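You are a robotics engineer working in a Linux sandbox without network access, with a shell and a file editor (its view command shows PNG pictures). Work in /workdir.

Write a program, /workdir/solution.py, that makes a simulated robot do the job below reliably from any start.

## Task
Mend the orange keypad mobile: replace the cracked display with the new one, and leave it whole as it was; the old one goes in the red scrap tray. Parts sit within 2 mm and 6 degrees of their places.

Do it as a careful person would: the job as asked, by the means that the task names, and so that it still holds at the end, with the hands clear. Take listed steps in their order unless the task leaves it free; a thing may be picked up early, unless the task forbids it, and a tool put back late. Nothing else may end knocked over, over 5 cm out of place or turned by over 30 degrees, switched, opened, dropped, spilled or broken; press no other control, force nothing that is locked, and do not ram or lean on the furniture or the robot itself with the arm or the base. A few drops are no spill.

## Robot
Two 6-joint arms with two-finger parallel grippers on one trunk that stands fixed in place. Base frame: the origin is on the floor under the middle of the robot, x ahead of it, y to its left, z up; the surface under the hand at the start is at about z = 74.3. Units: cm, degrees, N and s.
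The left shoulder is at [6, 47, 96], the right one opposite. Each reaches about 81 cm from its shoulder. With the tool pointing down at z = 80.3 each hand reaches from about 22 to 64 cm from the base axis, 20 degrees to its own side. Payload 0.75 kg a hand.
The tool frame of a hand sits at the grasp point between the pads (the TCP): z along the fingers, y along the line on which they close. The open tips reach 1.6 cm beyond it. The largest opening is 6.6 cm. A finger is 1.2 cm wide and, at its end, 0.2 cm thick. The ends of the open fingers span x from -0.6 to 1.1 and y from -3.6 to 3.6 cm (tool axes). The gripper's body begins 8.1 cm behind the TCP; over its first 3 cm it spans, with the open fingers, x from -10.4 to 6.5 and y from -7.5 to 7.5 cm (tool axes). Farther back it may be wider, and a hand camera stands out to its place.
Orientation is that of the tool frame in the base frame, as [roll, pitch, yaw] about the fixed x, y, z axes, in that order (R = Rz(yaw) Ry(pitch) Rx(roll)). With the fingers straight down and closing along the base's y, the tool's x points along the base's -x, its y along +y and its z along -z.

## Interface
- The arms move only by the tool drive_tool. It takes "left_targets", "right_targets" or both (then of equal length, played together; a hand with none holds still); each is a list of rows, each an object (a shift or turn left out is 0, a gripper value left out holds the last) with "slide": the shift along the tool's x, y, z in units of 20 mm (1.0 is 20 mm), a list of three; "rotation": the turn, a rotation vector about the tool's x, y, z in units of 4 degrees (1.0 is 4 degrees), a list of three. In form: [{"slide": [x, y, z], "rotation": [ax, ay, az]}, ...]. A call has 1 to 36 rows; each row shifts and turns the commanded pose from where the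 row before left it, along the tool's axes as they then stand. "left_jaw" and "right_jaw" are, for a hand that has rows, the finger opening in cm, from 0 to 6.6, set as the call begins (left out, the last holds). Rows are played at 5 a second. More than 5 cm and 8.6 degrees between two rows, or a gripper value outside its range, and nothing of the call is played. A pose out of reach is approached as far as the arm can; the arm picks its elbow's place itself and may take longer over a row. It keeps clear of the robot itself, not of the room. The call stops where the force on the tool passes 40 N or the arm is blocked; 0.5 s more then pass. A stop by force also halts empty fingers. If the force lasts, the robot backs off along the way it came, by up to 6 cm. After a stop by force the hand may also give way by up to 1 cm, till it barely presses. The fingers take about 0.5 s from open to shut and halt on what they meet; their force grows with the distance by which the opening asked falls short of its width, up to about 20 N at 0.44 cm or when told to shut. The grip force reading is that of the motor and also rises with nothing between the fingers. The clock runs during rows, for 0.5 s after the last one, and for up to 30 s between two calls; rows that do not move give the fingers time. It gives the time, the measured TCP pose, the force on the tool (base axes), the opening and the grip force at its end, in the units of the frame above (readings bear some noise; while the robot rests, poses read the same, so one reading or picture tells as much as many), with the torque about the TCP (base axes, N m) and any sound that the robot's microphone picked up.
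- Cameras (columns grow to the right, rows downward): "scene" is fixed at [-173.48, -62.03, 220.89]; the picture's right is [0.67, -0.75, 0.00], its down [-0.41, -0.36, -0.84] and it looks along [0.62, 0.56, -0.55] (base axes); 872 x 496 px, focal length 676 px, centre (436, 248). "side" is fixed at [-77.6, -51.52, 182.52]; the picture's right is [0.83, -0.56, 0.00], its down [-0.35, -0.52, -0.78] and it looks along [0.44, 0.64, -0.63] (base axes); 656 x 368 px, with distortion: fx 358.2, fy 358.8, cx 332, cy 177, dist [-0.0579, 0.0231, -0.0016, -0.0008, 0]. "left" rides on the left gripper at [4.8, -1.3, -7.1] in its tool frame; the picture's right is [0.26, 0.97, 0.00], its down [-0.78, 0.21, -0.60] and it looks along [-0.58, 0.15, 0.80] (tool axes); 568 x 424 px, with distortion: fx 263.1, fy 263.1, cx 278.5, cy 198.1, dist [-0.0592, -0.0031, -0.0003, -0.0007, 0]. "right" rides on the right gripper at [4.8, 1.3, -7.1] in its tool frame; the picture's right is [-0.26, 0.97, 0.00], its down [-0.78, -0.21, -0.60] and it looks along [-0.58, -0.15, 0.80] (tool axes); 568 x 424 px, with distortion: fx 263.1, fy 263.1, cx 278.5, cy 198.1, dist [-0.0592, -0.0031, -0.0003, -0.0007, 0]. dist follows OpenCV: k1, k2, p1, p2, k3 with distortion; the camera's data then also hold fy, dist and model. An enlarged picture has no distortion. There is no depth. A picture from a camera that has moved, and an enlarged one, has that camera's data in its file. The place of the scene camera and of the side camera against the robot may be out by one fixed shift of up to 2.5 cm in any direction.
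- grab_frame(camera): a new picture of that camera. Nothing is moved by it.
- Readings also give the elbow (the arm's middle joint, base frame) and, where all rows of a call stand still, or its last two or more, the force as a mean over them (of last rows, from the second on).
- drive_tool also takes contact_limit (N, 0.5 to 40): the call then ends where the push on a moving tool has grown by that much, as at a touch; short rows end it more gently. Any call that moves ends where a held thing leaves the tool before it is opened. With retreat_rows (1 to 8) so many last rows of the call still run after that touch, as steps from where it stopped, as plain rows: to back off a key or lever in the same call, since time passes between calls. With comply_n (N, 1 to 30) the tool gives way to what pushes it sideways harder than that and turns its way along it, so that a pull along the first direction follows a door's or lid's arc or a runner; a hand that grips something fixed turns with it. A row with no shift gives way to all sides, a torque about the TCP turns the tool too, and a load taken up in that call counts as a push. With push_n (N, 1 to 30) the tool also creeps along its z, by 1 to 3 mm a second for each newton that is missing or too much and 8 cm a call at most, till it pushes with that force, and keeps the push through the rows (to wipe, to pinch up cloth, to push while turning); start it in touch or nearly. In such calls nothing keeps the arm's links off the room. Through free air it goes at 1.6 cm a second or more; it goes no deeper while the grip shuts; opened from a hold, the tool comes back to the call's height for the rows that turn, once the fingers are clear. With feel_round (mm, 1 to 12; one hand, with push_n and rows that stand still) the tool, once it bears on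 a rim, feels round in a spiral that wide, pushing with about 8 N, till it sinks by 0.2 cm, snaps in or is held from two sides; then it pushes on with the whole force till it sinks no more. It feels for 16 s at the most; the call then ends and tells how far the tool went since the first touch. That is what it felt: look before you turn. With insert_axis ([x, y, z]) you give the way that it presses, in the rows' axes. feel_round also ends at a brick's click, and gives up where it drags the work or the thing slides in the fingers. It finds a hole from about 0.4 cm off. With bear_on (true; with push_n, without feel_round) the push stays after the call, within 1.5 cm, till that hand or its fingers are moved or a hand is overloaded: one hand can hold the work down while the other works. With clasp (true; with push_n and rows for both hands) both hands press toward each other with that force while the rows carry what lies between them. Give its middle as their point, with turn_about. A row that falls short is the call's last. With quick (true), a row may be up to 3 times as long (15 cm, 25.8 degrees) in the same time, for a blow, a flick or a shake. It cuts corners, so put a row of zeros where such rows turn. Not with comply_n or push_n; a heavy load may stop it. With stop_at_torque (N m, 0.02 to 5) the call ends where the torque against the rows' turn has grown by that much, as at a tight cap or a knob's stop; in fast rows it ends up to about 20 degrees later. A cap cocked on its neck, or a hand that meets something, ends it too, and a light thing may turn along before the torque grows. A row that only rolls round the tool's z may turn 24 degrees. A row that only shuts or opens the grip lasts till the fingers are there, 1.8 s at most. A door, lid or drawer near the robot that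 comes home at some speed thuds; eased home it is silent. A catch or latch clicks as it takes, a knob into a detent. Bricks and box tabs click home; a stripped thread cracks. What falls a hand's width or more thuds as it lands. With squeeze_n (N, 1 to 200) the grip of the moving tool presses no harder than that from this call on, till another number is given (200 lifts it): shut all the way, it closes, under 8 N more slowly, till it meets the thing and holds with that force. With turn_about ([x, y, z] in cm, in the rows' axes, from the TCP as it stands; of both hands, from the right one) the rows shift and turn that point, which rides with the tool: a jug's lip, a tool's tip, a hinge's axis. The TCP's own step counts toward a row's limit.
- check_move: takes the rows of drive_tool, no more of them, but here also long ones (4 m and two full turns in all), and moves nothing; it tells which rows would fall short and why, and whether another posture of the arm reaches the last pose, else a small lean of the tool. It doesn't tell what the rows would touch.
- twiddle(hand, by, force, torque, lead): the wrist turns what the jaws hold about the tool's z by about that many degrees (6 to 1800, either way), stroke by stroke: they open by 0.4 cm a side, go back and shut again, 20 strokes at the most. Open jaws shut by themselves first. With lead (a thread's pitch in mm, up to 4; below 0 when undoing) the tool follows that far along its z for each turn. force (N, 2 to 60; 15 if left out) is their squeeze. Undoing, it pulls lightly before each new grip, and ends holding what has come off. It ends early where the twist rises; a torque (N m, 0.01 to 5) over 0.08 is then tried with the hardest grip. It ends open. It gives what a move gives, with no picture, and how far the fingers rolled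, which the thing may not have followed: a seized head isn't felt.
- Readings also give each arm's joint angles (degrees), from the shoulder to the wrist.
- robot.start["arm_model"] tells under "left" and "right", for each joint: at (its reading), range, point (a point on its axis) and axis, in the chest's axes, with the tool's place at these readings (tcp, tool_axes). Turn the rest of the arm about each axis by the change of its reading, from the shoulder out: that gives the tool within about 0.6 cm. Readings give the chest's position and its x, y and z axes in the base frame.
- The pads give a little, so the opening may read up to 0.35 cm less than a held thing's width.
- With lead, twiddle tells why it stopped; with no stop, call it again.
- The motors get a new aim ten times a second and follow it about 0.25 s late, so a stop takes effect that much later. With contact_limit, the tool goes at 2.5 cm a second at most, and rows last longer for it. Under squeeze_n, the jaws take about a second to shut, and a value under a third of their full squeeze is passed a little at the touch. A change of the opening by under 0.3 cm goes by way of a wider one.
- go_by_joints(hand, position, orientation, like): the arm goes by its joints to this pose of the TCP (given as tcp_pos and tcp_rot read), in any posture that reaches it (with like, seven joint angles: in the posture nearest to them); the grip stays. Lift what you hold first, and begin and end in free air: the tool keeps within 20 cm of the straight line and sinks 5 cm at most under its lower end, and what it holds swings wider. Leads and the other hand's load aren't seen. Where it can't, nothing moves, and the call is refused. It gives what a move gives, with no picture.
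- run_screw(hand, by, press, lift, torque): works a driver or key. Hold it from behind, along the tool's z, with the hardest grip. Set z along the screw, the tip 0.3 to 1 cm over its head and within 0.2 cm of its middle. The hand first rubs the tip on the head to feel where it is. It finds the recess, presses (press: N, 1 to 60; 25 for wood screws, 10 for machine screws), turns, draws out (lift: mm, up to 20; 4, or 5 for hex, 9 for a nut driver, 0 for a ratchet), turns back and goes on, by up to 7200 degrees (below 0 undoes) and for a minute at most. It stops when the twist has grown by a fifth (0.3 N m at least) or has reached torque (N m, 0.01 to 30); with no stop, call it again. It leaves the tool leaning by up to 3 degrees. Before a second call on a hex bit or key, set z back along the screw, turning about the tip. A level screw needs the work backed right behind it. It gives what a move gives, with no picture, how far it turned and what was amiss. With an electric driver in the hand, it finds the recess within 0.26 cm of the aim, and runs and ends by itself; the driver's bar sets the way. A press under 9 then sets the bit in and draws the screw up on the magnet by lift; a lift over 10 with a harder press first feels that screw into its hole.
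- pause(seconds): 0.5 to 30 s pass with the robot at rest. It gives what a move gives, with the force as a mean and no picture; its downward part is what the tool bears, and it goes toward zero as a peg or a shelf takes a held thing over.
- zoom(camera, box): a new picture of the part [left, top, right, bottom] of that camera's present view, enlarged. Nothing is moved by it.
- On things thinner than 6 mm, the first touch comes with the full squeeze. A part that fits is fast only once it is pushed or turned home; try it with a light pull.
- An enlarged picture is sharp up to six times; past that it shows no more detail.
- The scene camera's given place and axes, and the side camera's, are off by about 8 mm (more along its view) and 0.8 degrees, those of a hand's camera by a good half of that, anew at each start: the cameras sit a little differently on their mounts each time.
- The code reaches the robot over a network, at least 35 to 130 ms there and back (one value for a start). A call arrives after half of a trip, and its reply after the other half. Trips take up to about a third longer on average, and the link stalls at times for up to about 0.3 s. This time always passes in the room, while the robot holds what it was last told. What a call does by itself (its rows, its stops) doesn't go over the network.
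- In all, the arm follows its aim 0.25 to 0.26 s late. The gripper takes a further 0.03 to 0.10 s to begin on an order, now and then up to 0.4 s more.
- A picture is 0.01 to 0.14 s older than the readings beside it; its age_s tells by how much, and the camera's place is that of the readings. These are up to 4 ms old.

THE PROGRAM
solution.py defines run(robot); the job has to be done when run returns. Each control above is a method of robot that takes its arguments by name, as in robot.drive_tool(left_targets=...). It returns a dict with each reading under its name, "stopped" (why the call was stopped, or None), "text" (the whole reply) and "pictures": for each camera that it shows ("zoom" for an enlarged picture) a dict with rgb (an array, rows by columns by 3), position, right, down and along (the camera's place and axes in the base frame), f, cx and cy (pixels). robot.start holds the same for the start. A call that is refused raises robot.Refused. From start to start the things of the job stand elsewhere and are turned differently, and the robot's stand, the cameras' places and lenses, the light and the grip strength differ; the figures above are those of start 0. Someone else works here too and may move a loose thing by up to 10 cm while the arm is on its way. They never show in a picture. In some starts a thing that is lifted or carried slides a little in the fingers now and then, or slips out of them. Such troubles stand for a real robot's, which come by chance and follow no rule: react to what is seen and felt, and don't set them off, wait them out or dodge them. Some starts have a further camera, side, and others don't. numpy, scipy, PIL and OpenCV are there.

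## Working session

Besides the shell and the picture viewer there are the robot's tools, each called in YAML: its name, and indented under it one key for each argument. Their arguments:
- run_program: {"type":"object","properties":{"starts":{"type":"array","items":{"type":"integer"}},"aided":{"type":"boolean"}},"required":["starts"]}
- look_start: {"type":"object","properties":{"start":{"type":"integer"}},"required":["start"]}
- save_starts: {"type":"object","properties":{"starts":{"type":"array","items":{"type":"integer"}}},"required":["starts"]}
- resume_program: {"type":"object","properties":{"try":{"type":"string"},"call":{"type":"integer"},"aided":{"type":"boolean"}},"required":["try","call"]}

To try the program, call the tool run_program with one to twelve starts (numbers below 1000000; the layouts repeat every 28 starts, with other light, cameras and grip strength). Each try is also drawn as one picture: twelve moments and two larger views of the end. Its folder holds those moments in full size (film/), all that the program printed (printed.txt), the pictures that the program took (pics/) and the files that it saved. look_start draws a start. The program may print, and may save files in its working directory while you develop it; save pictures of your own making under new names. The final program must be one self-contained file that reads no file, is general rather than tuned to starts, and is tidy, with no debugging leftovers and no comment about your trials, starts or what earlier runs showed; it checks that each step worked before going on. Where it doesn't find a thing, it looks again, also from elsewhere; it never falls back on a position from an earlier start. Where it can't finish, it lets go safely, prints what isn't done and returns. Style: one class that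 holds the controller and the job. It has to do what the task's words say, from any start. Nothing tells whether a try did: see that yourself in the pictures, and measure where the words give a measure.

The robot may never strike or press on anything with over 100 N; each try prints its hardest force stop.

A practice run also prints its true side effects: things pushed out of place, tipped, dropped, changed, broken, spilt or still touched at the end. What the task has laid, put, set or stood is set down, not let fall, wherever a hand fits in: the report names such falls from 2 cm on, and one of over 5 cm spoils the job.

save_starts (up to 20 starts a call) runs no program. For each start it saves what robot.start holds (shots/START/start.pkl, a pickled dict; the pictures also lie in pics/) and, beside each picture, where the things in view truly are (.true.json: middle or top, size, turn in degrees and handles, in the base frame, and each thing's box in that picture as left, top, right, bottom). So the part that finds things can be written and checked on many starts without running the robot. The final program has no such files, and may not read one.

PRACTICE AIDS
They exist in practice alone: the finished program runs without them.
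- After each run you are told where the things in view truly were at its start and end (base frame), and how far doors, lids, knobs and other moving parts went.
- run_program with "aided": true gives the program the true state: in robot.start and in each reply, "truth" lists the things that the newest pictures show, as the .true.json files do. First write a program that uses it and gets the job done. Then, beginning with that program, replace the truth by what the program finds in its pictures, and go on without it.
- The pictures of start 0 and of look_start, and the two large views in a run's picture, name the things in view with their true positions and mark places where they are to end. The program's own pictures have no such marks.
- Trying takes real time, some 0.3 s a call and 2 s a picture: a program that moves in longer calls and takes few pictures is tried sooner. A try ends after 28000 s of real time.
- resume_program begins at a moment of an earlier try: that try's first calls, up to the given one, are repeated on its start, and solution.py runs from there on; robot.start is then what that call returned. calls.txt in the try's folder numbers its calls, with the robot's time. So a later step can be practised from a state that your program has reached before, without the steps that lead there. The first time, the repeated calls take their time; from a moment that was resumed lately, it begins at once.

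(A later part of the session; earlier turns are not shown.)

View /tmp/c344.png

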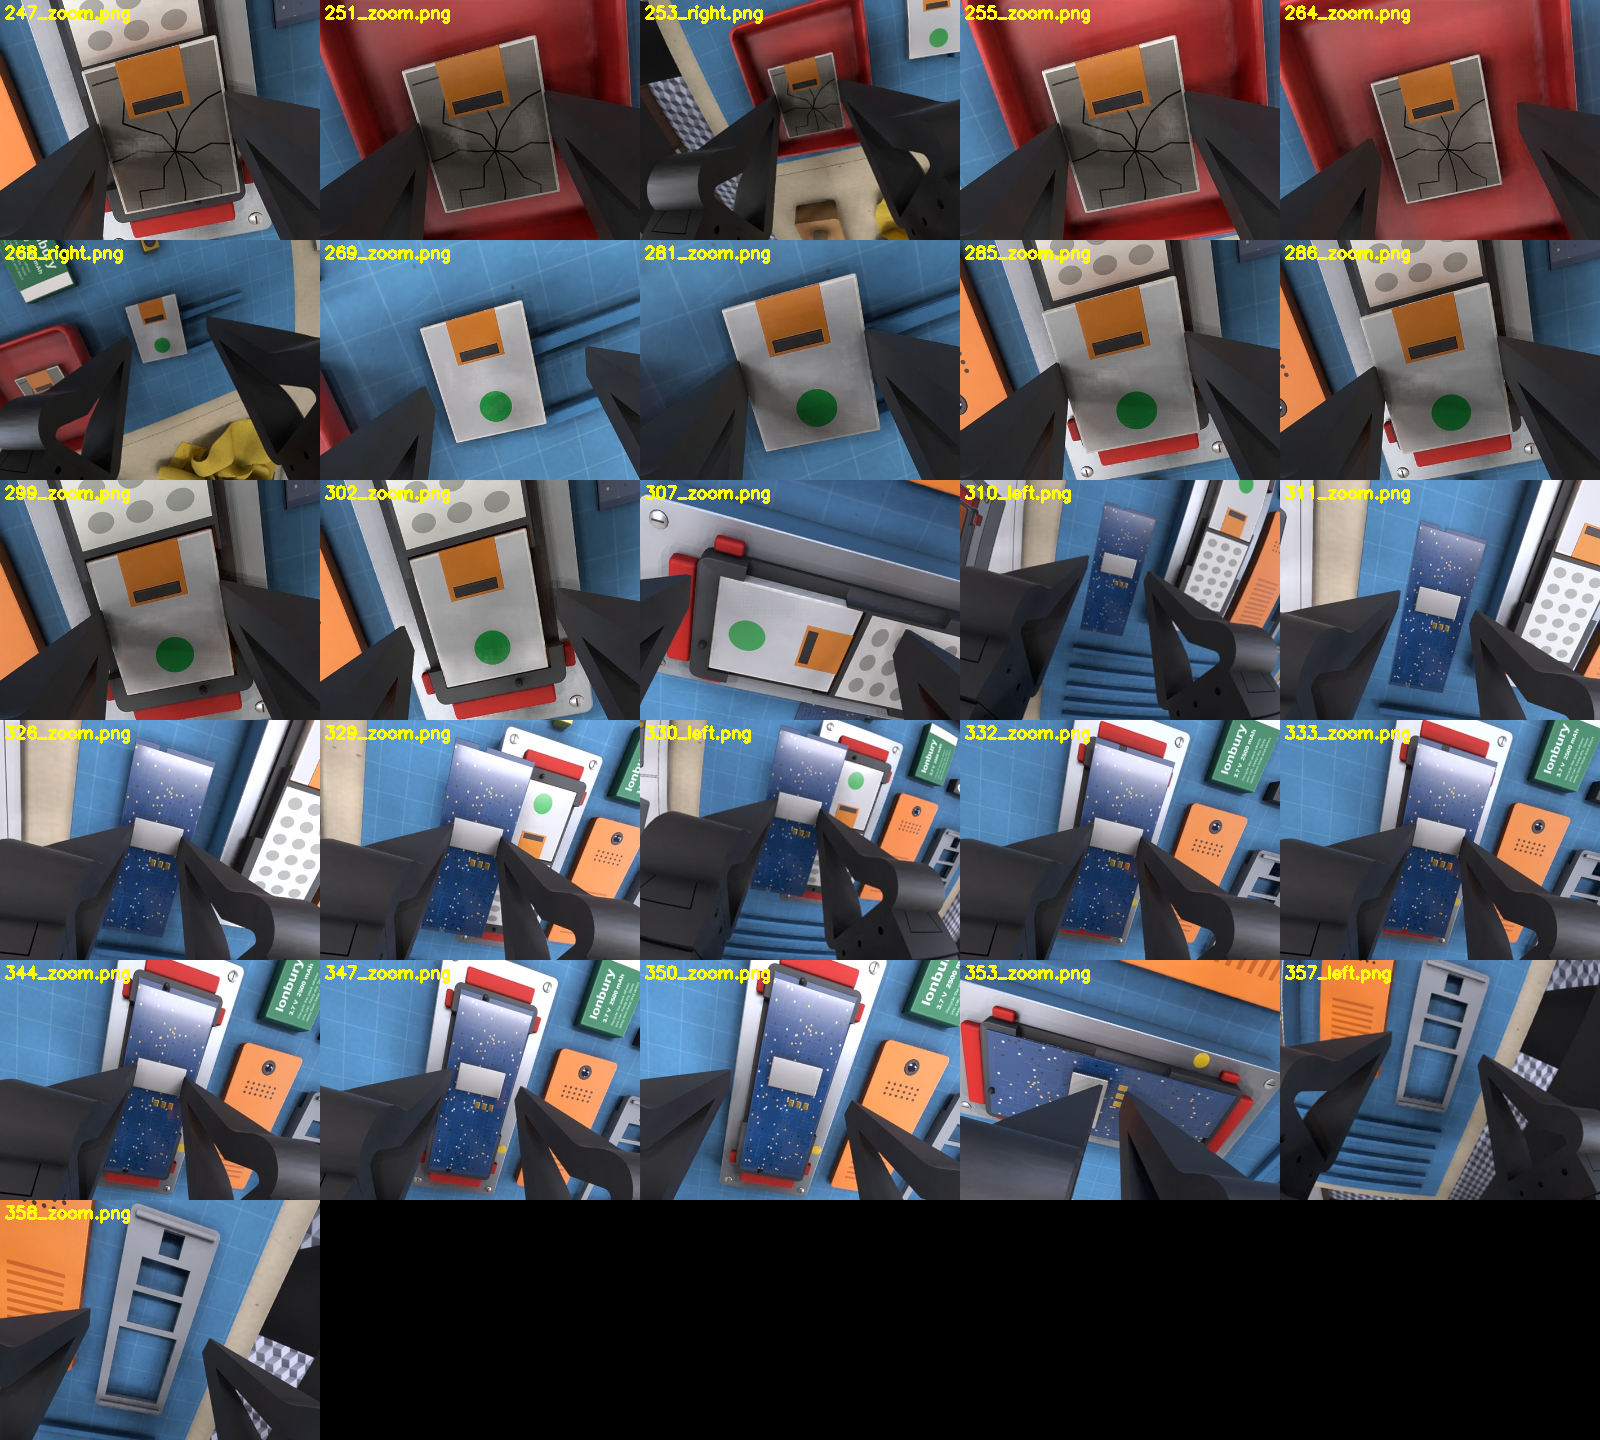

